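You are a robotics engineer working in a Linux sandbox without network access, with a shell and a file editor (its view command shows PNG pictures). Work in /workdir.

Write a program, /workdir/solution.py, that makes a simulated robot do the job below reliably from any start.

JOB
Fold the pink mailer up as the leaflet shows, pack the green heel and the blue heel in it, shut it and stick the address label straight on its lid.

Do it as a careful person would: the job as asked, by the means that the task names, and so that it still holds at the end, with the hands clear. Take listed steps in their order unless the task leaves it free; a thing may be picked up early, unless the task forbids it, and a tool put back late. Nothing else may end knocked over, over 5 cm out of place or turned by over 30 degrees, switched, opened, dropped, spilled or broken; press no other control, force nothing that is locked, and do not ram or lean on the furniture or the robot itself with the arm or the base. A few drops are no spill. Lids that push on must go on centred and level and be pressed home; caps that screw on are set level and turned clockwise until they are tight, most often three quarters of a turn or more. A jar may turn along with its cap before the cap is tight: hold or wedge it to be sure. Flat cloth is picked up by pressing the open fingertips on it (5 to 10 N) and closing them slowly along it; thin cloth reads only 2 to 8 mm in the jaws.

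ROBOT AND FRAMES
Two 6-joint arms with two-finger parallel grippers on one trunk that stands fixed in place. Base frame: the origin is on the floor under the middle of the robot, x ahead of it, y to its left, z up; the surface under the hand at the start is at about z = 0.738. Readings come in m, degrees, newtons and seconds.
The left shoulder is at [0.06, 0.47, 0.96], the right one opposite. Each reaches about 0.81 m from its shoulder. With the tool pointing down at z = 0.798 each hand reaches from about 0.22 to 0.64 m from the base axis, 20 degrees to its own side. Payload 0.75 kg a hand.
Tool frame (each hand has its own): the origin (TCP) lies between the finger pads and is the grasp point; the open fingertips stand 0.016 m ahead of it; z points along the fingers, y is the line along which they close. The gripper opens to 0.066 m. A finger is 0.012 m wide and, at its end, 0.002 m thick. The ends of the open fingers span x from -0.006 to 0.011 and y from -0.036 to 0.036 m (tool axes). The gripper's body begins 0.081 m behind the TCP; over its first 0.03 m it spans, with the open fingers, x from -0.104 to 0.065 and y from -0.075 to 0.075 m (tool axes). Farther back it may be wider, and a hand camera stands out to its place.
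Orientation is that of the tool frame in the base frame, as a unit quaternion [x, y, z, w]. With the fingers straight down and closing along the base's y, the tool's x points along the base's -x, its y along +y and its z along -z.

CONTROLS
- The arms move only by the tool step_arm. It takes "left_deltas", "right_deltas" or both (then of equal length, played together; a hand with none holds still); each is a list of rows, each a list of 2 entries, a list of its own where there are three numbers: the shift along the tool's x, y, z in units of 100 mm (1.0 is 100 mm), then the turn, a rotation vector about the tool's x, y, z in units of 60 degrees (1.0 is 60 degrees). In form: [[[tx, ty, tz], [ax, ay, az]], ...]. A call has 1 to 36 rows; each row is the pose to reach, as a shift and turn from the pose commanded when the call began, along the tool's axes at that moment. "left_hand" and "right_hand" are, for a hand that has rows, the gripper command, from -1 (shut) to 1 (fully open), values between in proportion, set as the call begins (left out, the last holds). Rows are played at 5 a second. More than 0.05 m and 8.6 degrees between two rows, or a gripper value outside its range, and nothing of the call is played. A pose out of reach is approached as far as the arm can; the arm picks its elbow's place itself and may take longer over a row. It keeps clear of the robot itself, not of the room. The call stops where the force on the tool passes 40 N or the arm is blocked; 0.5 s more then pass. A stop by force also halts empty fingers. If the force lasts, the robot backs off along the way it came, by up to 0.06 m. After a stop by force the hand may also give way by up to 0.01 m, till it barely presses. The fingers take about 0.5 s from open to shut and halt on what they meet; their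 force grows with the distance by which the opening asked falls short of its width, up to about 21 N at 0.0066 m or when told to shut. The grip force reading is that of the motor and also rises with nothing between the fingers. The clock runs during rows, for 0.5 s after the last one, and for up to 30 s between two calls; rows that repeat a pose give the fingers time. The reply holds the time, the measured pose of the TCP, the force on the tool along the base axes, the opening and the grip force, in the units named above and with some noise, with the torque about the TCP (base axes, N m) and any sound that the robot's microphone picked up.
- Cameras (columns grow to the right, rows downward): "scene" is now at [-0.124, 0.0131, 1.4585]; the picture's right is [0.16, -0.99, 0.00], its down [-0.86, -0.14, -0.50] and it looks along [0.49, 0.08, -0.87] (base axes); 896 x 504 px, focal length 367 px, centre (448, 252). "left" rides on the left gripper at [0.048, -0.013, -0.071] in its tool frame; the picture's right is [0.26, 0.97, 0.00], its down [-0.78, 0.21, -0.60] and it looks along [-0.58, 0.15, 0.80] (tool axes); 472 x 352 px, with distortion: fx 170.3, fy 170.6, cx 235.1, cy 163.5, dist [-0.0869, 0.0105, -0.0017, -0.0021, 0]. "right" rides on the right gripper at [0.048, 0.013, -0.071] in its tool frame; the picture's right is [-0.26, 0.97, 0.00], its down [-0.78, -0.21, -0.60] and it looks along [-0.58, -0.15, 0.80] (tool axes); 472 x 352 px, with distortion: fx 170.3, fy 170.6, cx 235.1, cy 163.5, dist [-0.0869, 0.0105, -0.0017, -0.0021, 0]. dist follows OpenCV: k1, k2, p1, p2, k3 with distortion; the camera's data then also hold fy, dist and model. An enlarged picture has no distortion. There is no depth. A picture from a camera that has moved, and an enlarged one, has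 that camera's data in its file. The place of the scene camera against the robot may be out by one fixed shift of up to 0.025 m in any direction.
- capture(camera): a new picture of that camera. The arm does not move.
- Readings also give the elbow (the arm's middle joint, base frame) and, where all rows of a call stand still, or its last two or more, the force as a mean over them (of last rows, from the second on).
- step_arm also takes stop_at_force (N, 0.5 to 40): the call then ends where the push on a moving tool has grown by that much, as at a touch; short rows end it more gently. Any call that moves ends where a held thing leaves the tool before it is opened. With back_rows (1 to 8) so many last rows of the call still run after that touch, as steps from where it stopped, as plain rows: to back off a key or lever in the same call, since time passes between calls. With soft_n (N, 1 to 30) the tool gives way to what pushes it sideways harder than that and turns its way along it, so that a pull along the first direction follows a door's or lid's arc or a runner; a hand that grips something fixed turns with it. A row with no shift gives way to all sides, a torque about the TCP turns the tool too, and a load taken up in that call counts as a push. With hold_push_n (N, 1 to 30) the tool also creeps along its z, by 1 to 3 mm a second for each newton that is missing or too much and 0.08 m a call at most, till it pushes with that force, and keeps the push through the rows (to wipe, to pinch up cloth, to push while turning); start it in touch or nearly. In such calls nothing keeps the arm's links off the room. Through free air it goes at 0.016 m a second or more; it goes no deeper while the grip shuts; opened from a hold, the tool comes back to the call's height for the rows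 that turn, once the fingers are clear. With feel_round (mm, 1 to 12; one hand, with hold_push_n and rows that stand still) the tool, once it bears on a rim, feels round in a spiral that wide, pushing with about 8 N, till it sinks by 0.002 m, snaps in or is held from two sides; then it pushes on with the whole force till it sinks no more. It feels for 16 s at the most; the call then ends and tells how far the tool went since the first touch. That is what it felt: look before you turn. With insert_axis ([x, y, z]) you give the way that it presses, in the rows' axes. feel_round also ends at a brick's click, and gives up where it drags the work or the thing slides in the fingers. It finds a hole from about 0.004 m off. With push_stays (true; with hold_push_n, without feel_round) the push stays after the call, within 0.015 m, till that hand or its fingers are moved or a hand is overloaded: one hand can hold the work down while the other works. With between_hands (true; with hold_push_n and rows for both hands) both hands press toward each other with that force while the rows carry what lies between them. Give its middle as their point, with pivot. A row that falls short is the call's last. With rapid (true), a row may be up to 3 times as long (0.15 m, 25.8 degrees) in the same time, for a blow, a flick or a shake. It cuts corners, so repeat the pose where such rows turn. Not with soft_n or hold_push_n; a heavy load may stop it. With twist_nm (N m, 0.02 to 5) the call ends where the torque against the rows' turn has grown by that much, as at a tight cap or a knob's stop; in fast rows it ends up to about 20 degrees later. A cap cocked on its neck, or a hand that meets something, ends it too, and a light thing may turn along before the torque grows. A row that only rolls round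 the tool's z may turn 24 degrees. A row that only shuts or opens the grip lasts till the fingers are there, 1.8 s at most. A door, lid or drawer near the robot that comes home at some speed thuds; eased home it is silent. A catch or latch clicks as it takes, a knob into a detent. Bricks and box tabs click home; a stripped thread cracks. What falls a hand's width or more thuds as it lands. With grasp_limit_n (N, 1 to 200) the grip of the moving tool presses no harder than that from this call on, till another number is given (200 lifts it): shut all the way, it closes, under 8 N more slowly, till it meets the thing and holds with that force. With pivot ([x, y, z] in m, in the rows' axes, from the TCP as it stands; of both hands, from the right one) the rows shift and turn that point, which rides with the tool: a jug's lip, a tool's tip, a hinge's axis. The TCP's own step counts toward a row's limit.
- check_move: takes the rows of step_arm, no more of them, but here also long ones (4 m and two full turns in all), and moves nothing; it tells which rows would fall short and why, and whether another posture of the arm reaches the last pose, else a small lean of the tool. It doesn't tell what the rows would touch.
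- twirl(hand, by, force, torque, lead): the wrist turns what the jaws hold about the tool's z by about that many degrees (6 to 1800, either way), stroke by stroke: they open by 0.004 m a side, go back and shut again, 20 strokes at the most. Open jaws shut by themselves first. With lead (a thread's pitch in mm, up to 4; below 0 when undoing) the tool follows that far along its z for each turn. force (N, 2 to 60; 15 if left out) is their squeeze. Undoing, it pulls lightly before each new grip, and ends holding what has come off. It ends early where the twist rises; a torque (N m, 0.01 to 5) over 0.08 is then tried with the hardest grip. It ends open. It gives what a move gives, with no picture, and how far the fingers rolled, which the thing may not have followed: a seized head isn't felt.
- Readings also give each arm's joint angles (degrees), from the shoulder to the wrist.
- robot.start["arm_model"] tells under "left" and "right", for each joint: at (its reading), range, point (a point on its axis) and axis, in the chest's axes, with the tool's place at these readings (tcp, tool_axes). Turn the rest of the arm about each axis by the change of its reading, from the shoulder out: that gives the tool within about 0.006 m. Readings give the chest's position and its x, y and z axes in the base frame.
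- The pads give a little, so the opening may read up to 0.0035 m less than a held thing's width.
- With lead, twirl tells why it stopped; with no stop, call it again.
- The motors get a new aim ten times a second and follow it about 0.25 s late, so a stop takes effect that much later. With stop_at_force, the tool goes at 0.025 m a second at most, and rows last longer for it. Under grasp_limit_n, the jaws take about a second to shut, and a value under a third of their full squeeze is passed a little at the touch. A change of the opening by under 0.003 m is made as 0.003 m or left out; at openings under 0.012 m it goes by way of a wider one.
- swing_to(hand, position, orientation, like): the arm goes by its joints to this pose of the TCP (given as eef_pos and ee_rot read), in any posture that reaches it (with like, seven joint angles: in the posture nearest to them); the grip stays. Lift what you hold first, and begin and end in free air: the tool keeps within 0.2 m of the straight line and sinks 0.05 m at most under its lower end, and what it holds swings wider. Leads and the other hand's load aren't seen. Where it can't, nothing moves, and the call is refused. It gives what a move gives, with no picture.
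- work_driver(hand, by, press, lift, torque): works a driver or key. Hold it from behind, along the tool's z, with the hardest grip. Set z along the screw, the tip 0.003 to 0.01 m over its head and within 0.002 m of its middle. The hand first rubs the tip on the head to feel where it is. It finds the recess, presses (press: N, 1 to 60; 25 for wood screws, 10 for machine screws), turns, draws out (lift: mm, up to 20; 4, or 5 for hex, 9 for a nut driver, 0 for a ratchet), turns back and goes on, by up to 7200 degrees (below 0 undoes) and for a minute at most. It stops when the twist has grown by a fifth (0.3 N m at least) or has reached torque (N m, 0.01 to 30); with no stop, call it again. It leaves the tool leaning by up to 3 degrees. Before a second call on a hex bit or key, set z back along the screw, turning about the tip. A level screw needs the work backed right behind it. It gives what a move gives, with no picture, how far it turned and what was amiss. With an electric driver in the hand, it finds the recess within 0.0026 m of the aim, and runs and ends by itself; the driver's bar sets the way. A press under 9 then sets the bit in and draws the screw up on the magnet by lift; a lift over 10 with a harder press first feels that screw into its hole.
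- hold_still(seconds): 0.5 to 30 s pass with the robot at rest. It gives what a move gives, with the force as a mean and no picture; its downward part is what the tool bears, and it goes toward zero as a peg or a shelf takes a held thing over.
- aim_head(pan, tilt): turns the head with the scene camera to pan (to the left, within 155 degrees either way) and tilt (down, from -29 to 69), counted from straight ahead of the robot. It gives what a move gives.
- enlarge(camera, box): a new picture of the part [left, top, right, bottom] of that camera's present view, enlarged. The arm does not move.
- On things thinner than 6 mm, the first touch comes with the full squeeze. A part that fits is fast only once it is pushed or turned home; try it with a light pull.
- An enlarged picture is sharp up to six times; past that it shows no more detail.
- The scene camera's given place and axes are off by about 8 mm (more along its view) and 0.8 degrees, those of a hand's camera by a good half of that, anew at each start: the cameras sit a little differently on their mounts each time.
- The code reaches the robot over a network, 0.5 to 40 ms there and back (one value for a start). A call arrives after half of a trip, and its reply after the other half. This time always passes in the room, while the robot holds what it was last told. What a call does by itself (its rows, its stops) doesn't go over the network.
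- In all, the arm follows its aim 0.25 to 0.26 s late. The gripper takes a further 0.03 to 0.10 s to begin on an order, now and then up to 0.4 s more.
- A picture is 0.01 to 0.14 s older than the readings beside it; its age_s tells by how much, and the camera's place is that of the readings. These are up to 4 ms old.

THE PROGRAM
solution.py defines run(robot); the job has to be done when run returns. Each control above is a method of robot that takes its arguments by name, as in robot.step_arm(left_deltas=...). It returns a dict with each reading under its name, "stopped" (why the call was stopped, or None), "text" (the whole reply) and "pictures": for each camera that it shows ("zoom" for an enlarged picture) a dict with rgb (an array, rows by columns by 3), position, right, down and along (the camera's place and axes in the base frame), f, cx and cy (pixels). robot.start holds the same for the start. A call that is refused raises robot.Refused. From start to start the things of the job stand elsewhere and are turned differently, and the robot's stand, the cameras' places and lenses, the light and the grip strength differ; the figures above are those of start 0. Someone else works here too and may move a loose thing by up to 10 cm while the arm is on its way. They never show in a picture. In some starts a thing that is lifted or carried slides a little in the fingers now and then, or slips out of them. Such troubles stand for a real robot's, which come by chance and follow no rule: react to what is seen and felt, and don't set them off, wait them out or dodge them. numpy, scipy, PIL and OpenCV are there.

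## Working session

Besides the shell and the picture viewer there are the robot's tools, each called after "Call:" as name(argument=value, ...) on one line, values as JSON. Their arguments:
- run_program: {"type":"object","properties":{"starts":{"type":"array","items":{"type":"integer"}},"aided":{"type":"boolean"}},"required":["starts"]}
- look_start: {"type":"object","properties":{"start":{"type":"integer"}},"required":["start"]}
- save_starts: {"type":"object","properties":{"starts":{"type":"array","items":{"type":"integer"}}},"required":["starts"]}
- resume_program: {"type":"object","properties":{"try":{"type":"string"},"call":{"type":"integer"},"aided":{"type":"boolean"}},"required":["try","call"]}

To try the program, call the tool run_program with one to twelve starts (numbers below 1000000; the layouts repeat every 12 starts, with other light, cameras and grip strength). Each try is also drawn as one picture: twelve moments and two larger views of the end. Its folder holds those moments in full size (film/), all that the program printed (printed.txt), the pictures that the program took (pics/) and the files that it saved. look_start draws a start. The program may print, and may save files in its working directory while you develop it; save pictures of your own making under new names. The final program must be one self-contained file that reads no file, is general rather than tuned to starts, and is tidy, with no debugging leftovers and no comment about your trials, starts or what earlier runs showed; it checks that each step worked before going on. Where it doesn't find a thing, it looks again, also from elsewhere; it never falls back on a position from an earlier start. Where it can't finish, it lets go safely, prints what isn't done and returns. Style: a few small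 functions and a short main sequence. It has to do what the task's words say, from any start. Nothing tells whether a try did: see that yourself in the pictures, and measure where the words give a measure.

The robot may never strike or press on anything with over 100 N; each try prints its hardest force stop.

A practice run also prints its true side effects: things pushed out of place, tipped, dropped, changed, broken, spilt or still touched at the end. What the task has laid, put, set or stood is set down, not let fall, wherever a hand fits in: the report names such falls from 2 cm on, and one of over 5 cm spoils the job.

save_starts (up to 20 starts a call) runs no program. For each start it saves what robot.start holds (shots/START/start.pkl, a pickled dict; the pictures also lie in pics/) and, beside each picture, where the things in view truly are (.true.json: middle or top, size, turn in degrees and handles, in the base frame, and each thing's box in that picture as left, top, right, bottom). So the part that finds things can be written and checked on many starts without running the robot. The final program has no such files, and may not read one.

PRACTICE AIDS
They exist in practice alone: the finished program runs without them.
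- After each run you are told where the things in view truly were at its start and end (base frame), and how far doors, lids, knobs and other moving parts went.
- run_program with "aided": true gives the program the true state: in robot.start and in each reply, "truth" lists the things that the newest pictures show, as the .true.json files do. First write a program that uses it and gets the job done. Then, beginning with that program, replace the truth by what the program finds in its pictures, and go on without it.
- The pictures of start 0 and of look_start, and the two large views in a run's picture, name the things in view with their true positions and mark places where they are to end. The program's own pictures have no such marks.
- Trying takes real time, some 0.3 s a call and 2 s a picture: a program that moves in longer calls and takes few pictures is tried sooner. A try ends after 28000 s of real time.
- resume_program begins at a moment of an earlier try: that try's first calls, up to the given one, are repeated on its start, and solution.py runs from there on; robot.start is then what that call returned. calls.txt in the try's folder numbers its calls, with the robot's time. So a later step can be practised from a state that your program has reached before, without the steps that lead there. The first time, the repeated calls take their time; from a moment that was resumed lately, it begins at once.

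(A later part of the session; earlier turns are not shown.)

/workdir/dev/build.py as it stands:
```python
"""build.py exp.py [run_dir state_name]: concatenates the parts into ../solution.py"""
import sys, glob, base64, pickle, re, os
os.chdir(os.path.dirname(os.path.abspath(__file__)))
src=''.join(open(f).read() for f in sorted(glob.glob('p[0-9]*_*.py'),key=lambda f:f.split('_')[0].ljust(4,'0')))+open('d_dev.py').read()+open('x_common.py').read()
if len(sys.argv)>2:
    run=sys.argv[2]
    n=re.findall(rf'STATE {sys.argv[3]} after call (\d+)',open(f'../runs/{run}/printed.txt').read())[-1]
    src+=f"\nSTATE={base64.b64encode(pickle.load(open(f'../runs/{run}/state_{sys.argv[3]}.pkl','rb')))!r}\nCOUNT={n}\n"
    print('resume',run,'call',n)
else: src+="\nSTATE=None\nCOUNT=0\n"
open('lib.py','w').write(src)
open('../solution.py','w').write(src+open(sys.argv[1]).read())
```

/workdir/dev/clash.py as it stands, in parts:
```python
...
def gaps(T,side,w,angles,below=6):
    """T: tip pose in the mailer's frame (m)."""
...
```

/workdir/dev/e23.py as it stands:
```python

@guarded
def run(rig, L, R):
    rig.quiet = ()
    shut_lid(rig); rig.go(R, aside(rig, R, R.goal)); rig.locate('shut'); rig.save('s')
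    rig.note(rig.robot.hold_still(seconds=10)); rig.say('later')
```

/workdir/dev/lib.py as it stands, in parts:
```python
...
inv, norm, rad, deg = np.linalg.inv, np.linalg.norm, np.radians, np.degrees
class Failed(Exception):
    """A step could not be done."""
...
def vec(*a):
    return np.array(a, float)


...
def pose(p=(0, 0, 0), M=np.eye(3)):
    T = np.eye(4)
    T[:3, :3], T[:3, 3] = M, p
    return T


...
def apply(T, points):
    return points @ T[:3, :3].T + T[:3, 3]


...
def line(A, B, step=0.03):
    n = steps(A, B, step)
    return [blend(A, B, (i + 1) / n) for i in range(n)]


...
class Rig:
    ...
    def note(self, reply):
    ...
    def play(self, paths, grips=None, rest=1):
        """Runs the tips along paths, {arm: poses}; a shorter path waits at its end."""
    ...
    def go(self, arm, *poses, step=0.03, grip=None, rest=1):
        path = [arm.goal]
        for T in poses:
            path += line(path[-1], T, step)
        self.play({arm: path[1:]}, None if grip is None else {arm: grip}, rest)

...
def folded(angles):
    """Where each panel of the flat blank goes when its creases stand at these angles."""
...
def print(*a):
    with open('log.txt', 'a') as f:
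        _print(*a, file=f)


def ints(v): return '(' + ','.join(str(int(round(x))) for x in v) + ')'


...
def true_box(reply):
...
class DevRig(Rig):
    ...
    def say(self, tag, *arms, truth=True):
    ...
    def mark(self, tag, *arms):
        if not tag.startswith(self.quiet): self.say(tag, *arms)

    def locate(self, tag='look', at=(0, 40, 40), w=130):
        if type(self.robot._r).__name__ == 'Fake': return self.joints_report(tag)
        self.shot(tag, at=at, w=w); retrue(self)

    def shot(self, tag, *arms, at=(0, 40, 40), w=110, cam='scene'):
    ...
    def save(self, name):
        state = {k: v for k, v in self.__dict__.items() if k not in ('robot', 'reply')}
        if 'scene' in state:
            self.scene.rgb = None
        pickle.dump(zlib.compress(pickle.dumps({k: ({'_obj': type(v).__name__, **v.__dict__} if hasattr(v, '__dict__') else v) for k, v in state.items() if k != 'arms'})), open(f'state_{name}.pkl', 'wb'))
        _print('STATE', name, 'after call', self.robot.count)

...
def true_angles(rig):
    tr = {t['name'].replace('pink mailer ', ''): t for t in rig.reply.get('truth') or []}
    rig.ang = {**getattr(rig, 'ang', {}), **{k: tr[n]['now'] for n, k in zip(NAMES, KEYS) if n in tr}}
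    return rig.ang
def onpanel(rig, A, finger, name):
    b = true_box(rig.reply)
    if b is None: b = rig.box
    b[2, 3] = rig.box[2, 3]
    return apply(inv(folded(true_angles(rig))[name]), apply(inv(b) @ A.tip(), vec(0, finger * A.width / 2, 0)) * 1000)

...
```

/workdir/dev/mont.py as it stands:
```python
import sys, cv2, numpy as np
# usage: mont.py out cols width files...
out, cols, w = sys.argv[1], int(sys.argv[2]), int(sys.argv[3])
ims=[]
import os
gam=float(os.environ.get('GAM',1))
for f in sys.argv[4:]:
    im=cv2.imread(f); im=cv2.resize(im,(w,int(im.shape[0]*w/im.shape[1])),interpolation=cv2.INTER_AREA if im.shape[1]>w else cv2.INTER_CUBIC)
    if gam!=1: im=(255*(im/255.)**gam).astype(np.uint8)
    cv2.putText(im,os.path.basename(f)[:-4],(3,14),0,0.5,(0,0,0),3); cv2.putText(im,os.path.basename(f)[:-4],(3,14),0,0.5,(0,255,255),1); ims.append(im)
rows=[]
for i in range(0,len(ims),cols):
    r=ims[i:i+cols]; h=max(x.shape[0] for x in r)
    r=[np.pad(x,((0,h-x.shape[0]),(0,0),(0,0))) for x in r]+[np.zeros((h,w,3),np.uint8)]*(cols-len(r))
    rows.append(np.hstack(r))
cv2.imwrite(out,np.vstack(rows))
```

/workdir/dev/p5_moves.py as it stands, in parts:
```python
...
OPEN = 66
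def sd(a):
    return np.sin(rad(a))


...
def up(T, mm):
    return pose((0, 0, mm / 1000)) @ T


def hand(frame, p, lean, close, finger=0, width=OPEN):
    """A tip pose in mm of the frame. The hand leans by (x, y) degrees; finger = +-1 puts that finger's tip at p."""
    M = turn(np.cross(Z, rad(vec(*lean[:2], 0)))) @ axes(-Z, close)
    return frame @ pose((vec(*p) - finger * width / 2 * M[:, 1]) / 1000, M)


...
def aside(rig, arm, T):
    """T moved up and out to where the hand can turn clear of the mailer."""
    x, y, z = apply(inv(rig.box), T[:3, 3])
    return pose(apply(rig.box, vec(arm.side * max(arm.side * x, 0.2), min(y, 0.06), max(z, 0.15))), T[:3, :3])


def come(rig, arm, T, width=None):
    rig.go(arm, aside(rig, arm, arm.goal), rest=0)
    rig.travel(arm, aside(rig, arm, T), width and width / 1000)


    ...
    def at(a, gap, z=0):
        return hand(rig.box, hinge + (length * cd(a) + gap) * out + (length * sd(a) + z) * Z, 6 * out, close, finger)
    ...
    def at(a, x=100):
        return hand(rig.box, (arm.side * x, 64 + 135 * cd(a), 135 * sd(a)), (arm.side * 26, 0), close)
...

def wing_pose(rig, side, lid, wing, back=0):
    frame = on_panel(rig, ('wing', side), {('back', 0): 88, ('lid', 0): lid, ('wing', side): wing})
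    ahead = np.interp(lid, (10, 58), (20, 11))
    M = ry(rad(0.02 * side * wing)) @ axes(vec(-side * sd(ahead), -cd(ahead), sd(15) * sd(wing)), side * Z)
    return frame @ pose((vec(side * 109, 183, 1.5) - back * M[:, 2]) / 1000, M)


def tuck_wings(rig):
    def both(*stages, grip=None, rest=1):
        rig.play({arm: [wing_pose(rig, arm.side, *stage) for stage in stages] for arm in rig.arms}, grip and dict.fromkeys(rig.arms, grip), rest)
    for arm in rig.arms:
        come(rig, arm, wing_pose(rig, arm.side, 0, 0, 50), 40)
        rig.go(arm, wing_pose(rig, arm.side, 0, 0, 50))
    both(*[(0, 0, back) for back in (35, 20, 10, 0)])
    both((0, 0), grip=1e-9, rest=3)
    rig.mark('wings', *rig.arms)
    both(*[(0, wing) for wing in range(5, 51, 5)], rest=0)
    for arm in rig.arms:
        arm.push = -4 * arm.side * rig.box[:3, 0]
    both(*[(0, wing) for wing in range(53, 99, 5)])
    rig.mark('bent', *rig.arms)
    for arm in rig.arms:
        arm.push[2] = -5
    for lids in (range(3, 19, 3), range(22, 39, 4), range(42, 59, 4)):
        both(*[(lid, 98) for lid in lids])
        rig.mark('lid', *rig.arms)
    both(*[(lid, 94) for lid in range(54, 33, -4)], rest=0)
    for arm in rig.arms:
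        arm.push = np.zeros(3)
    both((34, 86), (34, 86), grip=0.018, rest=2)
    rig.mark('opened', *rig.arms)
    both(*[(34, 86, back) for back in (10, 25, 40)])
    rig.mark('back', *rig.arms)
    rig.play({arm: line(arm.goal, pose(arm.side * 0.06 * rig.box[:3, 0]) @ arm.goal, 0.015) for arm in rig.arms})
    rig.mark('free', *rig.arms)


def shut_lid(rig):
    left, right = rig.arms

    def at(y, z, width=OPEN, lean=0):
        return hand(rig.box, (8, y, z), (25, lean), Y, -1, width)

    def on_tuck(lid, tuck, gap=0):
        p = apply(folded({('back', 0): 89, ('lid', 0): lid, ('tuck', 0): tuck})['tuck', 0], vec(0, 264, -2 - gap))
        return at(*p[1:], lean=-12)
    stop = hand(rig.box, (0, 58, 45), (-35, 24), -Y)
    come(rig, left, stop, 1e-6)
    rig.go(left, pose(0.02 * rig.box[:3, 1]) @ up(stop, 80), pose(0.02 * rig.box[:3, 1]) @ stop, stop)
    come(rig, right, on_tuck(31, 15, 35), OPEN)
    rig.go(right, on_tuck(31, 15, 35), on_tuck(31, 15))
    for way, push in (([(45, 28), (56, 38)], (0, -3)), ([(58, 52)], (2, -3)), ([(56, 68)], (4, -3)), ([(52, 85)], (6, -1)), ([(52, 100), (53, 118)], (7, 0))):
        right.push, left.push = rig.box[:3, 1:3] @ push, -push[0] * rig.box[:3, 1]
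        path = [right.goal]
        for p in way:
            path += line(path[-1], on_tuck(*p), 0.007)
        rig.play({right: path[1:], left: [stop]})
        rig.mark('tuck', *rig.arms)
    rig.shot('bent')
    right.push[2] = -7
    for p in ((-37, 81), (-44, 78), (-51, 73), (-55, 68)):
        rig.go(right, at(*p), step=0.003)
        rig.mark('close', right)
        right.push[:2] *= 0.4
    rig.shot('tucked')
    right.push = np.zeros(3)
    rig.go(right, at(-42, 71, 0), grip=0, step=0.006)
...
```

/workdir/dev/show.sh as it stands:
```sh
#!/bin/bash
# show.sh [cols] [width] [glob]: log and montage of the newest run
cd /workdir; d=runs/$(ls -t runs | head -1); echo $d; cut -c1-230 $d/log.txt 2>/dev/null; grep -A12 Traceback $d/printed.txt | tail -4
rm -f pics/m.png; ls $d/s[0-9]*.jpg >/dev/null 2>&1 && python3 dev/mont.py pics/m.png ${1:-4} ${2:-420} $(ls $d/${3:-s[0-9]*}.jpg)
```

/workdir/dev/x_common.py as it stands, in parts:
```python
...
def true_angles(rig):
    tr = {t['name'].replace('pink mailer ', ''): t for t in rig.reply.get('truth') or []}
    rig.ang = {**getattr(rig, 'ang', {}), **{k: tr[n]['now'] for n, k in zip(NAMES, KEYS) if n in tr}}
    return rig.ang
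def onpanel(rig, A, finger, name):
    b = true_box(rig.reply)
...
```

```bash
cd /workdir; dev/show.sh 3 520
```

```text
runs/059_start3
tuck | l (0,58,43) m(0,0,-2) F(2,6,-2) w0.0 g24.6 | r (10,-40,129) m(1,3,-2) F(-1,2,4) w66.0 g0.1 | L28 T34 lw83 rw84 | off 2.7 -26.9 7.1
tuck | l (0,57,43) m(0,-1,-2) F(2,8,-3) w0.0 g25.1 | r (11,-37,116) m(1,6,1) F(1,1,4) w66.0 g0.2 | L28 T34 lw83 rw84 | off 3.6 -30.8 6.8
tuck | l (0,55,42) m(0,-3,-3) F(2,4,-3) w0.0 g25.3 | r (13,-29,107) m(4,8,-2) F(7,-2,4) w66.0 g0.1 | L28 T42 lw83 rw84 | off 4.0 -28.6 7.6
tuck | l (0,53,42) m(0,-5,-3) F(2,6,-2) w0.0 g25.2 | r (11,-14,109) m(1,14,3) F(8,-3,1) w66.0 g0.0 | L28 T42 lw83 rw84 | off 2.0 -22.0 9.4
tuck | l (1,52,42) m(1,-6,-3) F(3,10,0) w0.0 g25.3 | r (10,6,96) m(0,13,5) F(9,-5,2) w66.0 g0.1 | L26 T63 lw82 rw82 | off 1.3 -6.9 8.9 t1
bent | L26 T63 lw82 rw82 | off 1.3 -6.9 8.9 t1
close | r (9,12,92) m(1,16,11) F(9,-5,11) w66.0 g0.1 | L19 T78 lw61 rw54 | off 5.0 -10.4 12.4 t5
close | r (9,7,93) m(1,18,15) F(-8,6,10) w66.0 g0.9 | L14 T77 lw54 rw54 | off 4.8 -10.5 11.9
close | r (8,0,93) m(0,18,20) F(-6,6,10) w66.0 g0.0 | L14 T77 lw54 rw54 | off 4.6 -16.2 12.1
close | r (6,-1,93) m(-2,21,25) F(3,5,26) w66.0 g0.2 | L15 T77 lw54 rw54 | off 3.6 -16.6 12.1
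tucked | L15 T77 lw54 rw54 | off 3.6 -16.6 12.1
tips | r (3,-28,98) m(-5,14,27) F(-6,5,9) w47.4 g31.8 | T92 lw54 rw54 | off 0.5 -60.5 7.8 t1
shut | r (1,-29,97) m(-7,13,32) F(3,2,27) w46.7 g30.1 | T92 lw54 rw54 | off 1.0 -60.5 8.0
up | r (9,-40,162) m(1,2,-3) F(1,0,-4) w42.3 g31.8 | L-4 T96 lw54 rw54 | off 6.2 -84.1 1.1 t4
shut | L-9 T96 lw54 rw54 | off 194.3 -73.9 1.2 t3
later | L-9 T96 lw54 rw54 | off 0.3 -0.2 -0.1 t3
```

View /workdir/pics/m.png

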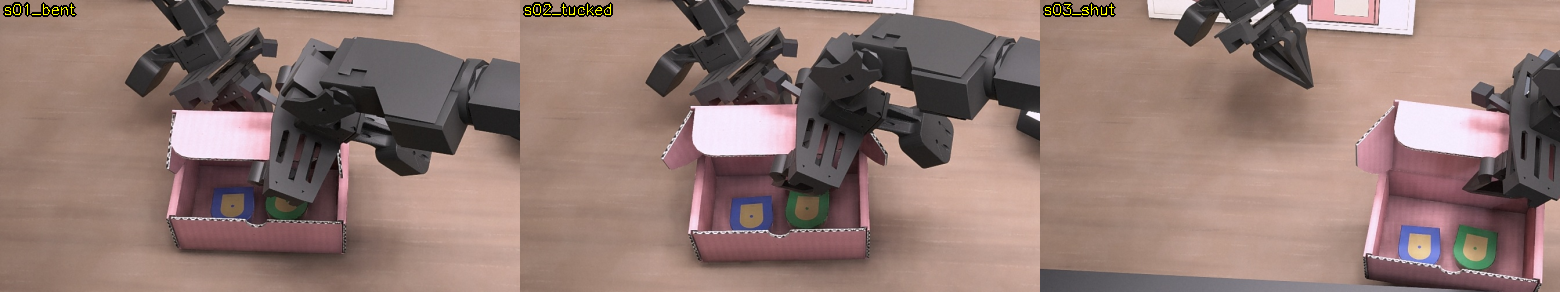

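```bash
cd /workdir/dev; python3 - <<'E'
s=open('p5_moves.py').read()
s=s.replace("""    def on_tuck(lid, tuck, gap=0):
        p = apply(folded({('back', 0): 89, ('lid', 0): lid, ('tuck', 0): tuck})['tuck', 0], vec(0, 264, -2 - gap))
        return at(*p[1:], lean=-12)""","""    def on_tuck(lid, tuck, gap=0):
        p = apply(folded({('back', 0): 89, ('lid', 0): lid, ('tuck', 0): tuck})['tuck', 0], vec(0, 256, -4 - gap))
        return at(*p[1:], lean=np.interp(tuck, (30, 80), (0, -8)))""")
s=s.replace("""(([(45, 28), (56, 38)], (0, -3)), ([(58, 52)], (2, -3)), ([(56, 68)], (4, -3)), ([(52, 85)], (6, -1)), ([(52, 100), (53, 118)], (7, 0)))""",
"""(([(37, 21)], (0, 0)), ([(43, 28)], (0, -1)), ([(52, 38)], (0, -3)), ([(55, 52)], (2, -3)), ([(54, 68)], (4, -3)), ([(51, 85)], (6, -1)), ([(50, 100), (51, 118)], (8, 0)))""")
s=s.replace("""        rig.mark('tuck', *rig.arms)
    rig.shot('bent')""","""        rig.mark(f'tuck {ints(onpanel(rig, right, -1, ("tuck", 0)))}', right)
    rig.shot('bent')
    if true_angles(rig)['tuck', 0] < 100 and right.force.any(): raise Failed('tuck')""")
open('p5_moves.py','w').write(s)
E
sed -i "s/rig.quiet = ()/rig.quiet = (); rig.ang = {('back', 0): 90}/" e23.py
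python3 build.py e23.py 058_start3 q; python3 dry.py 10
```

```text
resume 058_start3 call 396Traceback (most recent call last):
  File "/workdir/dev/dry.py", line 22, in <module>
    f=Fake(); S.run(f); print('dry ok, s',f.rows/5); os.system("grep -h 'CLASH\\|^#' log.txt 2>/dev/null | head -%s"%(sys.argv[1] if len(sys.argv)>1 else 20))
              ~~~~~^^^
  File "/workdir/solution.py", line 1036, in run
    body(rig, *rig.arms)
    ~~~~^^^^^^^^^^^^^^^^
  File "/workdir/solution.py", line 1079, in run
    shut_lid(rig); rig.go(R, aside(rig, R, R.goal)); rig.locate('shut'); rig.save('s')
    ~~~~~~~~^^^^^
  File "/workdir/solution.py", line 876, in shut_lid
    if true_angles(rig)['tuck', 0] < 100 and right.force.any(): raise Failed('tuck')
       ~~~~~~~~~~~~~~~~^^^^^^^^^^^
KeyError: ('tuck', 0)
```

```bash
cd /workdir/dev; sed -i "s/rig.ang = {('back', 0): 90}/rig.ang = {('back', 0): 90, ('tuck', 0): 15}/" e23.py
python3 build.py e23.py 058_start3 q; python3 dry.py 10
```

```text
resume 058_start3 call 396
# shut l q3>71 |q4|<114 q5 12..92 q6 80..139 q2<50
# shut r q3>32 |q4|<71 q5 38..73 q6 120..168 q2<50
STATE s after call 420
dry ok, s 45.8
```

Call:
resume_program(try="058_start3", call=396, aided=true)

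```text
start 3: the program ran to its end; ended at 750 s after 26 calls; force stops 0; side effects: sp box front is still touched; sp box lid is still touched; sp box flap is still touched; sp box right side is still touched; picture: runs/060_start3/film.png
truly, at the start (base frame, m): pink mailer middle [0.337, 0.037, 0.745], turned -104.0 degrees; green heel middle [0.36, 0.385, 0.753], turned -7.0 degrees; pink mailer inside top [0.341, 0.036, 0.747], turned -104.0 degrees; blue heel middle [0.531, 0.244, 0.753], turned 15.0 degrees; address label middle [0.428, -0.192, 0.819], turned -121.0 degrees; pink mailer right outer wall middle [0.308, -0.078, 0.745], turned to -0.0 degrees (shut 90.0, open 0.0); pink mailer right back ear middle [0.391, -0.089, 0.745], turned to 0.0 degrees (shut 90.0, open 0.0); pink mailer right wall top middle [0.3, -0.111, 0.745], turned to 0.0 degrees (shut 90.0, open 0.0); pink mailer back wall middle [0.419, 0.016, 0.745], turned to -0.0 degrees (shut 90.0, open 0.0); pink mailer right inner wall middle [0.292, -0.143, 0.745], turned to 0.0 degrees (shut 90.0, open 0.0); pink mailer right front ear middle [0.23, -0.048, 0.745], turned to -0.0 degrees (shut 90.0, open 0.0); pink mailer right lid wing middle [0.476, -0.101, 0.745], turned to 0.0 degrees (shut 90.0, open 0.0); pink mailer front wall middle [0.256, 0.058, 0.745], turned to 0.0 degrees (shut 90.0, open 0.0); pink mailer lid middle [0.5, -0.004, 0.745], turned to -0.0 degrees (shut 90.0, open 0.0); label feeder middle [0.469, -0.217, 0.781], turned -121.0 degrees; pink mailer left back ear middle [0.445, 0.122, 0.745], turned to 0.0 degrees (shut 90.0, open 0.0)
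truly, at the end (base frame, m): pink mailer middle [0.25, -0.011, 0.837], turned -100.0 degrees; green heel middle [0.229, -0.064, 0.822], turned 164.0 degrees; pink mailer inside top [0.253, -0.013, 0.839], turned -100.0 degrees; blue heel middle [0.232, -0.021, 0.841], turned 169.0 degrees; address label middle [0.428, -0.192, 0.819], turned -121.0 degrees; pink mailer lid middle [0.284, -0.068, 0.946], turned to -10.1 degrees (shut 90.0, open 0.0); pink mailer tuck flap middle [0.279, -0.078, 0.97], turned to 172.0 degrees (shut 90.0, open 0.0); pink mailer right lid wing middle [0.252, -0.146, 0.91], turned to 54.3 degrees (shut 90.0, open 0.0); pink mailer back wall middle [0.295, -0.036, 0.872], turned to 91.3 degrees (shut 90.0, open 0.0); pink mailer right wall top middle [0.223, -0.11, 0.857], turned to 89.1 degrees (shut 90.0, open 0.0); pink mailer left lid wing middle [0.281, 0.015, 0.984], turned to 53.5 degrees (shut 90.0, open 0.0); pink mailer right inner wall middle [0.23, -0.096, 0.831], turned to 90.2 degrees (shut 90.0, open 0.0); pink mailer right outer wall middle [0.229, -0.102, 0.828], turned to 90.4 degrees (shut 90.0, open 0.0); pink mailer left wall top middle [0.25, 0.042, 0.927], turned to 87.9 degrees (shut 90.0, open 0.0); pink mailer front wall middle [0.191, -0.01, 0.857], turned to 89.9 degrees (shut 90.0, open 0.0); pink mailer left inner wall middle [0.256, 0.05, 0.899], turned to 91.4 degrees (shut 90.0, open 0.0)
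truly, parts that move: pink mailer right outer wall turns from 90 (shut) to 0 (open) degrees: -0 at the start, -0 to 90.4 on the way, 90.4 at the end; pink mailer right back ear turns from 90 (shut) to 0 (open) degrees: 0 at the start, 0 to 0 on the way, 0 at the end; pink mailer right wall top turns from 90 (shut) to 0 (open) degrees: 0 at the start, 0 to 89.8 on the way, 89.1 at the end; pink mailer back wall turns from 90 (shut) to 0 (open) degrees: -0 at the start, -0 to 91.3 on the way, 91.3 at the end; pink mailer right inner wall turns from 90 (shut) to 0 (open) degrees: 0 at the start, 0 to 90.2 on the way, 90.2 at the end; pink mailer right front ear turns from 90 (shut) to 0 (open) degrees: -0 at the start, -0 to 90 on the way, 90 at the end; pink mailer right lid wing turns from 90 (shut) to 0 (open) degrees: 0 at the start, 0 to 85.1 on the way, 54.3 at the end; pink mailer front wall turns from 90 (shut) to 0 (open) degrees: 0 at the start, 0 to 89.9 on the way, 89.9 at the end
STATE s after call 421
```

```bash
cd /workdir; dev/show.sh 3 520
```

```text
runs/060_start3
tuck (8,256,-1) | r (8,3,174) m(0,4,2) F(-10,5,3) w66.0 g0.1 | L28 T33 lw83 rw84 | off -0.2 -2.4 0.5 t3
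tuck (7,263,-3) | r (8,-9,164) m(0,5,6) F(-8,5,4) w66.0 g0.0 | L28 T54 lw83 rw84 | off -0.3 -2.7 0.5 t6
tuck (7,282,-7) | r (8,-28,141) m(-1,2,5) F(-8,3,3) w66.0 g0.0 | L28 T82 lw83 rw84 | off -0.3 -2.7 0.5 t6
tuck (8,276,11) | r (8,-23,131) m(0,10,10) F(-6,3,7) w66.0 g0.5 | L28 T79 lw83 rw84 | off 0.3 -8.3 -1.3
tuck (8,277,16) | r (8,-20,123) m(0,10,8) F(-3,-1,3) w66.0 g0.2 | L28 T84 lw83 rw84 | off 0.3 -8.3 -1.3
tuck (8,278,23) | r (10,-14,118) m(1,8,5) F(-2,-2,4) w66.0 g0.0 | L27 T85 lw82 rw83 | off 1.0 -6.6 -1.2
tuck (5,285,29) | r (11,4,103) m(2,10,2) F(9,-7,1) w66.0 g0.0 | L23 T103 lw77 rw80 | off 2.9 -3.7 3.8
bent | L23 T103 lw77 rw80 | off 2.9 -3.7 3.8
close | r (12,11,88) m(4,15,7) F(15,-7,11) w66.0 g0.7 | L19 T108 lw64 rw54 | off 4.4 -4.6 6.9
close | r (12,9,89) m(4,20,11) F(-6,7,9) w66.0 g0.2 | L19 T107 rw54 | off 4.5 -5.2 7.0
close | r (10,1,89) m(2,19,16) F(-8,7,9) w66.0 g0.0 | L19 T107 lw56 rw54 | off 1.8 -12.9 7.2 t1
close | r (8,0,89) m(0,22,21) F(-1,7,23) w66.0 g0.4 | L20 T106 lw56 rw54 | off 1.5 -12.9 7.2 t1
tucked | L20 T106 lw56 rw54 | off 1.5 -12.9 7.2 t1
tips | r (2,-29,99) m(-6,13,28) F(-7,6,9) w32.0 g21.1 | L-5 T138 lw54 rw54 | off -14.6 -70.9 2.0 t6
shut | r (1,-29,99) m(-7,13,34) F(0,4,25) w7.8 g16.8 | T172 lw54 rw54 | off -9.9 -82.2 6.7 t5
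up | r (8,-40,162) m(0,2,-3) F(1,0,-4) w6.7 g12.0 | L-3 T172 lw54 rw54 | off -3.0 -100.0 1.2 t4
shut | L-10 T172 lw54 rw54 | off 140.1 -70.7 -3.6 t25
later | L-10 T172 lw54 rw54 | off -0.2 -0.1 0.0 t26
```

```bash
cd /workdir/dev
python3 - <<'E'
s=open('p5_moves.py').read()
i=s.index("    for lids in (range(3, 19, 3)"); j=s.index("def shut_lid")
s=s[:i]+'''    both(*[(lid, 98) for lid in (*range(3, 19, 3), *range(22, 55, 4))])
    rig.mark('lid', *rig.arms)
    left, right = rig.arms

    def leave(arm):
        arm.push = np.zeros(3)
        rig.play({arm: [wing_pose(rig, arm.side, 52, 88, back) for back in (0, 0, 0, 10, 25, 35)]}, {arm: 0.016})
        rig.go(arm, pose(arm.side * 0.03 * rig.box[:3, 0]) @ up(arm.goal, 30), step=0.015)
        rig.mark('left', *rig.arms)

    def on_lid(z):
        return hand(rig.box, (10, -12, z), (25, 0), Y)
    left.push = -4 * Z
    rig.play({left: [wing_pose(rig, -1, 52, 88)], right: [wing_pose(rig, 1, 52, 88)]})
    leave(right)
    come(rig, right, on_lid(190), 1e-6)
    rig.go(right, on_lid(190), on_lid(150))
    rig.go(right, on_lid(114), step=0.008)
    rig.shot('on lid', *rig.arms)
    leave(left)
    right.push = -6 * Z
    rig.go(right, on_lid(88), step=0.006)
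    rig.mark('pressed', right)
    right.push = np.zeros(3)
    rig.go(right, on_lid(150), step=0.012)
    rig.go(right, on_lid(200))
    rig.go(right, aside(rig, right, right.goal))


'''+s[j:]
s=s.replace("""    come(rig, right, on_tuck(31, 15, 35), OPEN)
    rig.go(right, on_tuck(31, 15, 35), on_tuck(31, 15))""","""    lid, tuck = rig.ang['lid', 0], rig.ang['tuck', 0]
    come(rig, right, on_tuck(lid, tuck, 35), OPEN)
    rig.go(right, on_tuck(lid, tuck, 35), on_tuck(lid, tuck))""")
s=s.replace("""([(37, 21)], (0, 0)), ([(43, 28)], (0, -1)), ([(52, 38)], (0, -3)), ([(55, 52)], (2, -3)), ([(54, 68)], (4, -3)), ([(51, 85)], (6, -1))""","""([(52, 30)], (0, -2)), ([(60, 40)], (0, -4)), ([(60, 54)], (2, -4)), ([(56, 70)], (5, -3)), ([(52, 85)], (7, -1))""").replace("vec(0, 256, -4 - gap)","vec(0, 259, -4 - gap)")
s=s.replace("if true_angles(rig)['tuck', 0] < 100 and right.force.any()","if (true_angles(rig)['tuck', 0] < 95 or rig.ang['lid', 0] < 33) and right.force.any()")
open('p5_moves.py','w').write(s)
s=open('x_common.py').read()
s=s.replace("""    return rig.ang
""","""    if 'lid' not in tr and 'right lid wing' in tr and 'pink mailer' in tr:
        w = tr['right lid wing']; c = apply(inv(true_box(rig.reply)), vec(*w['centre'])) * 1000
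        rig.ang['lid', 0] = deg(np.arctan2(55 - c[1], c[2] - 62.8) - np.arctan2(23.2 * np.sin(rad(w['now'])), 53))
    return rig.ang
""")
open('x_common.py','w').write(s)
E
cat > e22.py <<'E'

@guarded
def run(rig, L, R):
    rig.quiet = ('wings', 'bent', 'back'); rig.ang = {('back', 0): 90, ('tuck', 0): 15, ('lid', 0): 42}
    tuck_wings(rig); rig.locate('wings'); true_angles(rig); rig.save('q')
    shut_lid(rig); rig.go(R, aside(rig, R, R.goal)); rig.locate('shut'); rig.save('s')
    rig.note(rig.robot.hold_still(seconds=10)); rig.say('later')
E
python3 build.py e22.py 055_start3 p; python3 dry.py 10
```

```text
resume 055_start3 call 378
# wings l q3>102 |q4|<124 q5 22..67 q6 -120..171 q2<22
# wings r q3>40 |q4|<89 q5 46..72 q6 -121..153 q2<51
# shut l q3>77 |q4|<130 q5 43..87 q6 81..164 q2<47
# shut r q3>32 |q4|<23 q5 44..74 q6 129..156 q2<53
STATE q after call 403
STATE s after call 426
dry ok, s 93.0
```

Call:
resume_program(try="055_start3", call=378, aided=true)

```text
start 3: the program ran to its end; ended at 692 s after 15 calls; force stops 1, the hardest at 40 N; side effects: sp box right dust is still touched; sp box left dust is still touched; picture: runs/061_start3/film.png
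truly, at the start (base frame, m): pink mailer middle [0.337, 0.037, 0.745], turned -104.0 degrees; green heel middle [0.36, 0.385, 0.753], turned -7.0 degrees; pink mailer inside top [0.341, 0.036, 0.747], turned -104.0 degrees; blue heel middle [0.531, 0.244, 0.753], turned 15.0 degrees; address label middle [0.428, -0.192, 0.819], turned -121.0 degrees; pink mailer right outer wall middle [0.308, -0.078, 0.745], turned to -0.0 degrees (shut 90.0, open 0.0); pink mailer right back ear middle [0.391, -0.089, 0.745], turned to 0.0 degrees (shut 90.0, open 0.0); pink mailer right wall top middle [0.3, -0.111, 0.745], turned to 0.0 degrees (shut 90.0, open 0.0); pink mailer back wall middle [0.419, 0.016, 0.745], turned to -0.0 degrees (shut 90.0, open 0.0); pink mailer right inner wall middle [0.292, -0.143, 0.745], turned to 0.0 degrees (shut 90.0, open 0.0); pink mailer right front ear middle [0.23, -0.048, 0.745], turned to -0.0 degrees (shut 90.0, open 0.0); pink mailer right lid wing middle [0.476, -0.101, 0.745], turned to 0.0 degrees (shut 90.0, open 0.0); pink mailer front wall middle [0.256, 0.058, 0.745], turned to 0.0 degrees (shut 90.0, open 0.0); pink mailer lid middle [0.5, -0.004, 0.745], turned to -0.0 degrees (shut 90.0, open 0.0); label feeder middle [0.469, -0.217, 0.781], turned -121.0 degrees; pink mailer left back ear middle [0.445, 0.122, 0.745], turned to 0.0 degrees (shut 90.0, open 0.0)
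truly, at the end (base frame, m): pink mailer middle [0.317, 0.081, 0.778], turned -104.0 degrees; green heel middle [0.306, 0.06, 0.792], turned 169.0 degrees; pink mailer inside top [0.321, 0.08, 0.78], turned -104.0 degrees; blue heel middle [0.315, 0.115, 0.785], turned 170.0 degrees; address label middle [0.428, -0.192, 0.819], turned -121.0 degrees; pink mailer right lid wing middle [0.299, 0.016, 0.865], turned to 87.7 degrees (shut 90.0, open 0.0); pink mailer right wall top middle [0.297, 0.007, 0.85], turned to 88.9 degrees (shut 90.0, open 0.0); pink mailer left lid wing middle [0.337, 0.166, 0.845], turned to 87.7 degrees (shut 90.0, open 0.0); pink mailer left wall top middle [0.339, 0.17, 0.828], turned to 87.9 degrees (shut 90.0, open 0.0); pink mailer right inner wall middle [0.298, 0.006, 0.819], turned to 91.5 degrees (shut 90.0, open 0.0); pink mailer right outer wall middle [0.296, -0.001, 0.82], turned to 89.5 degrees (shut 90.0, open 0.0); pink mailer right front ear middle [0.267, 0.01, 0.817], turned to 89.5 degrees (shut 90.0, open 0.0); pink mailer left inner wall middle [0.338, 0.163, 0.799], turned to 92.6 degrees (shut 90.0, open 0.0); pink mailer left outer wall middle [0.34, 0.17, 0.797], turned to 89.5 degrees (shut 90.0, open 0.0); pink mailer right back ear middle [0.326, -0.005, 0.819], turned to 89.5 degrees (shut 90.0, open 0.0); pink mailer lid middle [0.332, 0.089, 0.872], turned to 51.0 degrees (shut 90.0, open 0.0)
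truly, parts that move: pink mailer right outer wall turns from 90 (shut) to 0 (open) degrees: -0 at the start, -0 to 89.5 on the way, 89.5 at the end; pink mailer right back ear turns from 90 (shut) to 0 (open) degrees: 0 at the start, 0 to 89.5 on the way, 89.5 at the end; pink mailer right wall top turns from 90 (shut) to 0 (open) degrees: 0 at the start, 0 to 89.2 on the way, 88.9 at the end; pink mailer back wall turns from 90 (shut) to 0 (open) degrees: -0 at the start, -0 to -0 on the way, -0 at the end; pink mailer right inner wall turns from 90 (shut) to 0 (open) degrees: 0 at the start, 0 to 91.5 on the way, 91.5 at the end; pink mailer right front ear turns from 90 (shut) to 0 (open) degrees: -0 at the start, -0 to 89.5 on the way, 89.5 at the end; pink mailer right lid wing turns from 90 (shut) to 0 (open) degrees: 0 at the start, 0 to 95.5 on the way, 87.7 at the end; pink mailer front wall turns from 90 (shut) to 0 (open) degrees: 0 at the start, 0 to 0 on the way, 0 at the end
```

```bash
cd /workdir; dev/show.sh 3 520
```

```text
runs/061_start3
lid | l (-76,-15,79) m(-4,2,0) F(-9,0,7) w3.0 g32.6 | r (71,-18,84) m(-2,-1,5) F(4,-3,10) w5.1 g31.7 | lw94 rw96 L~54 | off -2.9 -5.0 -1.2 t6
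   ! stops so far: 1, the hardest at 40 N
   ! stopped in row 4 (right hand): the force on the tool passed its limit at 40 N (the readings are from after the stop); the commanded pose is now the me
FAILED stopped in row 4 (right hand): the force on the tool passed its limit at 40 N (the readings are from after the stop); the commanded pose is now the measured one
failed | l (-45,-30,100) m(33,-14,18) F(3,-1,3) w2.5 g32.0 | r (103,-51,119) m(-15,-5,-9) F(2,1,-1) w19.3 g16.6 |  L~42 | off 43.7 -31.1 -13.5 t7
```

View /workdir/pics/m.png

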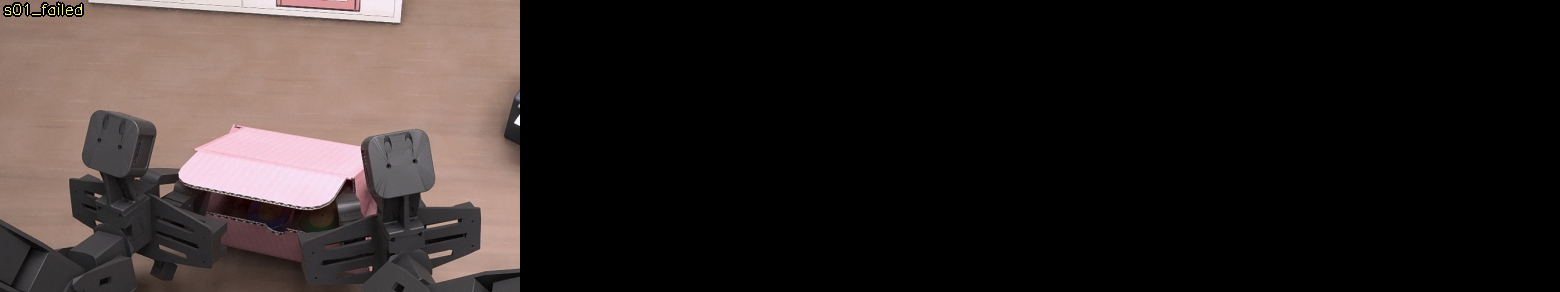

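```bash
cd /workdir/dev; python3 - <<'E'
s=open('p5_moves.py').read()
s=s.replace("def wing_pose(rig, side, lid, wing, back=0):","def wing_pose(rig, side, lid, wing, back=0, lean=15):").replace("sd(15) * sd(wing))","sd(lean) * sd(wing))")
s=s.replace("""    def leave(arm):
        arm.push = np.zeros(3)
        rig.play({arm: [wing_pose(rig, arm.side, 52, 88, back) for back in (0, 0, 0, 10, 25, 35)]}, {arm: 0.016})
""","""    def leave(arm, lean):
        arm.push = np.zeros(3)
        rig.play({arm: [wing_pose(rig, arm.side, 50, 88, back, lean) for back in (0, 0, 0, 10, 25, 40, 55)]}, {arm: 0.016})
        rig.mark('out', *rig.arms)
""")
s=s.replace("""    rig.play({left: [wing_pose(rig, -1, 52, 88)], right: [wing_pose(rig, 1, 52, 88)]})
    leave(right)""","""    right.push = np.zeros(3)
    rig.play({left: [wing_pose(rig, -1, 50, 88, 0, lean) for lean in (10, 5, 0)], right: [wing_pose(rig, 1, 50, 88)]})
    rig.mark('straight', *rig.arms)
    leave(right, 15)""").replace("leave(left)","leave(left, 0)")
open('p5_moves.py','w').write(s)
E
python3 build.py e22.py 055_start3 p; python3 dry.py 10; cat > t4.py <<'E'
from clash import *
class G: box=np.eye(4)
base={('front',0):90,('back',0):88}
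for s in (-1,1): base.update({(k,s):90 for k in ('front ear','back ear','outer','top','inner','wing')})
for lean in (0,15):
  for w in (4,16): print(lean,w,gaps(wing_pose(G,1,50,88,0,lean),1,w,{**base,('lid',0):50,('tuck',0):17}))
E
python3 t4.py
```

```text
resume 055_start3 call 378
# wings l q3>102 |q4|<115 q5 22..67 q6 -120..171 q2<22
# wings r q3>40 |q4|<86 q5 46..72 q6 -121..153 q2<51
# shut l q3>77 |q4|<90 q5 56..87 q6 81..143 q2<47
# shut r q3>32 |q4|<23 q5 44..74 q6 129..156 q2<53
STATE q after call 403
STATE s after call 426
dry ok, s 92.8
0 4 f+1/tuck -2@z154; f+1/wingr -1@z80; f-1/wingr 1@z89
0 16 f+1/tuck -2@z154; f+1/wingr 5@z80
15 4 f+1/wingr -4@z85; f-1/wingr 1@z88
15 16 f+1/tuck 5@z157; f+1/wingr 2@z83
```

```bash
cd /workdir/dev; sed -i 's/(10, 58), (20, 11))/(10, 54), (20, 13))/' p5_moves.py; python3 build.py e22.py 055_start3 p
```

```text
resume 055_start3 call 378
```

Call:
resume_program(try="055_start3", call=378, aided=true)

```text
start 3: the program ran to its end; ended at 737 s after 40 calls; force stops 0; side effects: sp box back is still touched; sp box lid is still touched; picture: runs/062_start3/film.png
truly, at the start (base frame, m): pink mailer middle [0.337, 0.037, 0.745], turned -104.0 degrees; green heel middle [0.36, 0.385, 0.753], turned -7.0 degrees; pink mailer inside top [0.341, 0.036, 0.747], turned -104.0 degrees; blue heel middle [0.531, 0.244, 0.753], turned 15.0 degrees; address label middle [0.428, -0.192, 0.819], turned -121.0 degrees; pink mailer right outer wall middle [0.308, -0.078, 0.745], turned to -0.0 degrees (shut 90.0, open 0.0); pink mailer right back ear middle [0.391, -0.089, 0.745], turned to 0.0 degrees (shut 90.0, open 0.0); pink mailer right wall top middle [0.3, -0.111, 0.745], turned to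 0.0 degrees (shut 90.0, open 0.0); pink mailer back wall middle [0.419, 0.016, 0.745], turned to -0.0 degrees (shut 90.0, open 0.0); pink mailer right inner wall middle [0.292, -0.143, 0.745], turned to 0.0 degrees (shut 90.0, open 0.0); pink mailer right front ear middle [0.23, -0.048, 0.745], turned to -0.0 degrees (shut 90.0, open 0.0); pink mailer right lid wing middle [0.476, -0.101, 0.745], turned to 0.0 degrees (shut 90.0, open 0.0); pink mailer front wall middle [0.256, 0.058, 0.745], turned to 0.0 degrees (shut 90.0, open 0.0); pink mailer lid middle [0.5, -0.004, 0.745], turned to -0.0 degrees (shut 90.0, open 0.0); label feeder middle [0.469, -0.217, 0.781], turned -121.0 degrees; pink mailer left back ear middle [0.445, 0.122, 0.745], turned to 0.0 degrees (shut 90.0, open 0.0)
truly, at the end (base frame, m): pink mailer middle [0.329, 0.125, 0.745], turned -93.0 degrees; address label middle [0.428, -0.192, 0.819], turned -121.0 degrees; pink mailer back wall middle [0.382, 0.122, 0.776], turned to 91.3 degrees (shut 90.0, open 0.0); pink mailer lid middle [0.334, 0.125, 0.828], turned to 63.8 degrees (shut 90.0, open 0.0); pink mailer right lid wing middle [0.32, 0.048, 0.808], turned to 88.4 degrees (shut 90.0, open 0.0); pink mailer right wall top middle [0.324, 0.04, 0.806], turned to 88.3 degrees (shut 90.0, open 0.0); pink mailer tuck flap middle [0.26, 0.129, 0.854], turned to 17.0 degrees (shut 90.0, open 0.0); pink mailer left lid wing middle [0.328, 0.203, 0.808], turned to 88.4 degrees (shut 90.0, open 0.0); pink mailer left inner wall middle [0.333, 0.206, 0.777], turned to 92.3 degrees (shut 90.0, open 0.0); pink mailer left wall top middle [0.333, 0.21, 0.807], turned to 87.1 degrees (shut 90.0, open 0.0); pink mailer right back ear middle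 [0.353, 0.038, 0.774], turned to 89.5 degrees (shut 90.0, open 0.0); pink mailer left outer wall middle [0.334, 0.213, 0.776], turned to 89.5 degrees (shut 90.0, open 0.0); pink mailer right inner wall middle [0.324, 0.044, 0.777], turned to 91.1 degrees (shut 90.0, open 0.0); pink mailer right outer wall middle [0.324, 0.037, 0.776], turned to 89.5 degrees (shut 90.0, open 0.0); pink mailer front wall middle [0.275, 0.128, 0.775], turned to 89.9 degrees (shut 90.0, open 0.0); pink mailer right front ear middle [0.294, 0.042, 0.774], turned to 89.5 degrees (shut 90.0, open 0.0)
truly, parts that move: pink mailer right outer wall turns from 90 (shut) to 0 (open) degrees: -0 at the start, -0 to 89.5 on the way, 89.5 at the end; pink mailer right back ear turns from 90 (shut) to 0 (open) degrees: 0 at the start, 0 to 89.5 on the way, 89.5 at the end; pink mailer right wall top turns from 90 (shut) to 0 (open) degrees: 0 at the start, 0 to 89.3 on the way, 88.3 at the end; pink mailer back wall turns from 90 (shut) to 0 (open) degrees: -0 at the start, -0 to 91.3 on the way, 91.3 at the end; pink mailer right inner wall turns from 90 (shut) to 0 (open) degrees: 0 at the start, 0 to 91.1 on the way, 91.1 at the end; pink mailer right front ear turns from 90 (shut) to 0 (open) degrees: -0 at the start, -0 to 89.5 on the way, 89.5 at the end; pink mailer right lid wing turns from 90 (shut) to 0 (open) degrees: 0 at the start, 0 to 96.3 on the way, 88.4 at the end; pink mailer front wall turns from 90 (shut) to 0 (open) degrees: 0 at the start, 0 to 89.9 on the way, 89.9 at the end
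STATE q after call 404
```

```bash
cd /workdir; dev/show.sh 3 520
```

```text
runs/062_start3
lid | l (-77,-15,77) m(-4,1,-2) F(-9,0,5) w3.0 g31.8 | r (70,-19,86) m(-2,-2,7) F(8,-5,11) w4.8 g32.1 | lw93 rw96 L~56 | off -2.9 -6.7 -1.0 t7
straight | l (-79,-17,81) m(0,-1,-3) F(-2,-1,3) w2.1 g32.1 | r (77,-15,87) m(-1,1,3) F(-8,0,-3) w4.4 g31.8 |  L~55 | off -2.3 -3.4 1.0 t5
out | l (-79,-17,81) m(-1,-1,-3) F(-3,-1,2) w1.8 g31.7 | r (94,-61,108) m(1,1,-2) F(-7,1,-3) w16.1 g0.0 | L50 T16 | off -1.9 1.1 -0.5 t1
left | l (-79,-17,81) m(-1,-1,-3) F(-4,-1,3) w1.8 g31.6 | r (123,-61,138) m(1,1,-2) F(-7,0,-2) w16.1 g0.2 | L49 T16 | off -1.9 1.0 -0.5 t1
on lid | l (-79,-17,80) m(-1,-1,-4) F(-2,-3,2) w1.8 g31.8 | r (9,-8,123) m(-1,4,9) F(-1,4,7) w0.0 g23.4 | L49 T16 | off -1.9 1.0 -0.5
out | l (-80,-63,110) m(-1,1,-1) F(4,2,-5) w15.9 g0.0 | r (10,-9,116) m(0,3,2) F(0,2,3) w0.0 g23.5 | L48 T16 | off 0.1 -7.0 -3.4
left | l (-110,-63,140) m(-1,1,0) F(5,0,-3) w15.9 g0.0 | r (10,-9,116) m(0,3,2) F(-2,1,3) w0.0 g23.7 | L48 T16 lt87 | off 0.1 -7.1 -3.6
pressed | r (11,-14,86) m(1,-2,-2) F(-3,0,6) w0.0 g23.3 | L70 T16 | off 0.1 -8.4 -3.5
wings | L46 T16 lt87 | off -1.2 -15.0 -4.4
tuck (9,254,-3) | r (9,-30,138) m(1,1,-2) F(-10,3,1) w65.5 g0.0 | L51 T25 lt87 | off -0.2 0.1 0.0
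tuck (9,253,-2) | r (9,-40,117) m(1,1,0) F(-2,1,2) w65.5 g0.0 | L61 T28 lt87 | off -0.1 0.1 0.1
tuck (9,251,-2) | r (9,-39,107) m(1,1,-2) F(-2,-1,5) w66.0 g0.9 | L62 T42 lt87 | off -0.3 -0.1 0.4
tuck (8,239,-2) | r (10,-29,107) m(1,4,-1) F(-9,0,1) w66.0 g1.0 | L64 T42 lt87 | off -0.0 -0.4 1.4
tuck (7,217,-3) | r (11,-11,112) m(2,14,3) F(8,-4,1) w65.8 g0.8 | L66 T18 lt87 | off 0.4 -2.9 1.9
tuck (9,190,5) | r (12,14,105) m(3,20,7) F(8,-3,3) w65.5 g0.0 | L64 T17 lt87 | off 0.9 -5.3 1.8
bent | L64 T17 lt87 | off 0.9 -5.3 1.8
FAILED tuck
failed | l (2,53,44) m(2,-5,-1) F(1,5,-2) w0.0 g24.6 | r (12,14,105) m(3,20,7) F(8,-3,3) w65.5 g0.0 | L64 T17 lt87 | off 0.9 -5.3 1.8
```

View /workdir/pics/m.png

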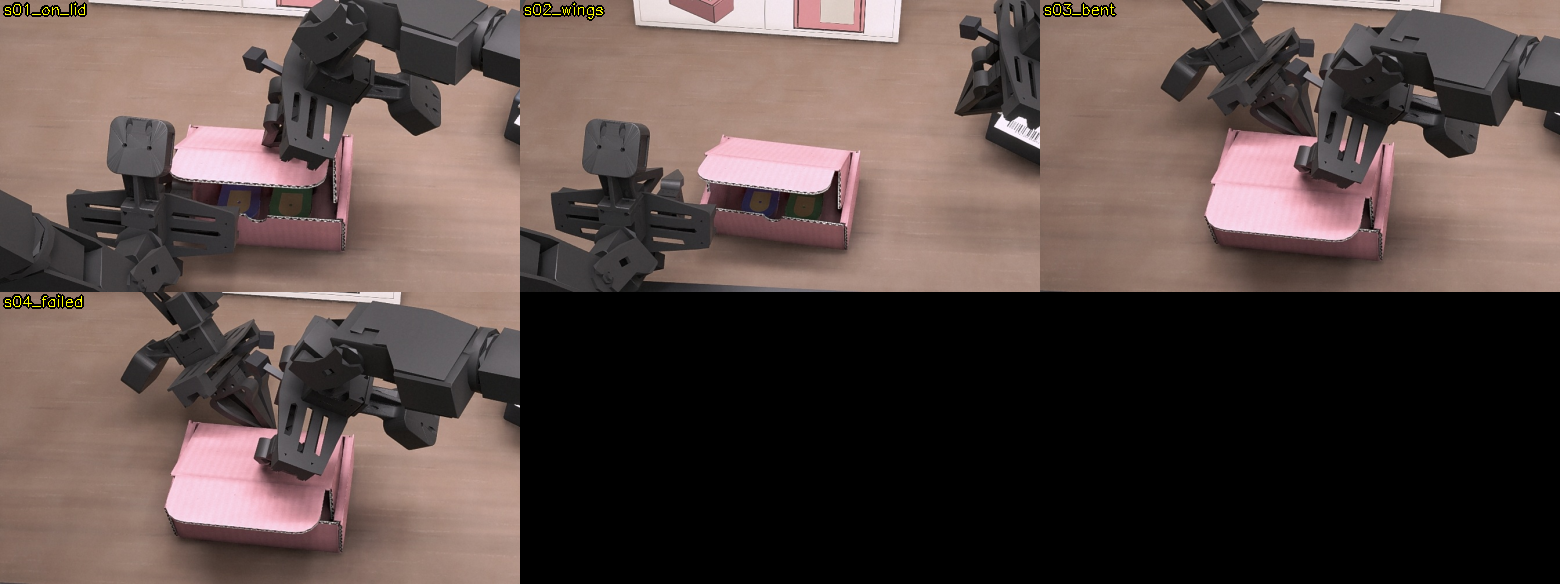

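```bash
cd /workdir/dev
python3 - <<'E'
s=open('p5_moves.py').read()
i=s.index("    lid, tuck = rig.ang['lid', 0]"); j=s.index("    rig.shot('bent')\n    if (true")
s=s[:i]+'''    lid, tuck = rig.ang['lid', 0], rig.ang['tuck', 0]

    def on_edge(lid, tuck, gap=0):
        _, y, z = apply(folded({('back', 0): 90, ('lid', 0): lid, ('tuck', 0): tuck})['tuck', 0], vec(0, 274, 0))
        lean = np.interp(tuck, (30, 110), (12, -10))
        return at(y, z, 0, lean) @ pose((0, -0.0085 - 0.0009 * gap, 0.015 - 0.0004 * gap))

    def stroke(place, legs):
        for way, push in legs:
            right.push, left.push = rig.box[:3, 1:3] @ push, -0.5 * push[0] * rig.box[:3, 1]
            path = [right.goal]
            for p in way:
                path += line(path[-1], place(*p), 0.007)
            rig.play({right: path[1:], left: [stop]})
            rig.mark(f'tuck {ints(onpanel(rig, right, -1, ("tuck", 0)))}', right)
    come(rig, right, on_edge(lid, tuck, 35), 1e-6)
    rig.go(right, on_edge(lid, tuck, 35), on_edge(lid, tuck, 10))
    stroke(on_edge, (([(lid, tuck), (lid, 35)], (2, -2)), ([(49, 55)], (4, -2)), ([(50, 80)], (5, -2)), ([(48, 100), (46, 120)], (6, -1)), ([(48, 100), (48, 70), (48, 60, 25)], (0, 0))))
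    rig.shot('prebent')
    rig.go(right, up(right.goal, 50))
    rig.go(right, up(on_tuck(46, 60, 12), 45), grip=OPEN / 1000)
    rig.go(right, on_tuck(46, 60, 12))
    stroke(on_tuck, (([(50, 70)], (1, -2)), ([(52, 85)], (3, -2)), ([(51, 100), (51, 118)], (6, -1))))
'''+s[j:]
open('p5_moves.py','w').write(s)
E
cat > e23.py <<'E'

@guarded
def run(rig, L, R):
    rig.quiet = ()
    shut_lid(rig); rig.go(R, aside(rig, R, R.goal)); rig.locate('shut'); rig.save('s')
    rig.note(rig.robot.hold_still(seconds=10)); rig.say('later')
E
python3 build.py e23.py 062_start3 q; python3 dry.py 10
```

```text
resume 062_start3 call 404
# shut l q3>77 |q4|<94 q5 56..89 q6 80..146 q2<47
# shut r q3>52 |q4|<31 q5 40..62 q6 131..171 q2<51
STATE s after call 433
dry ok, s 50.2
```

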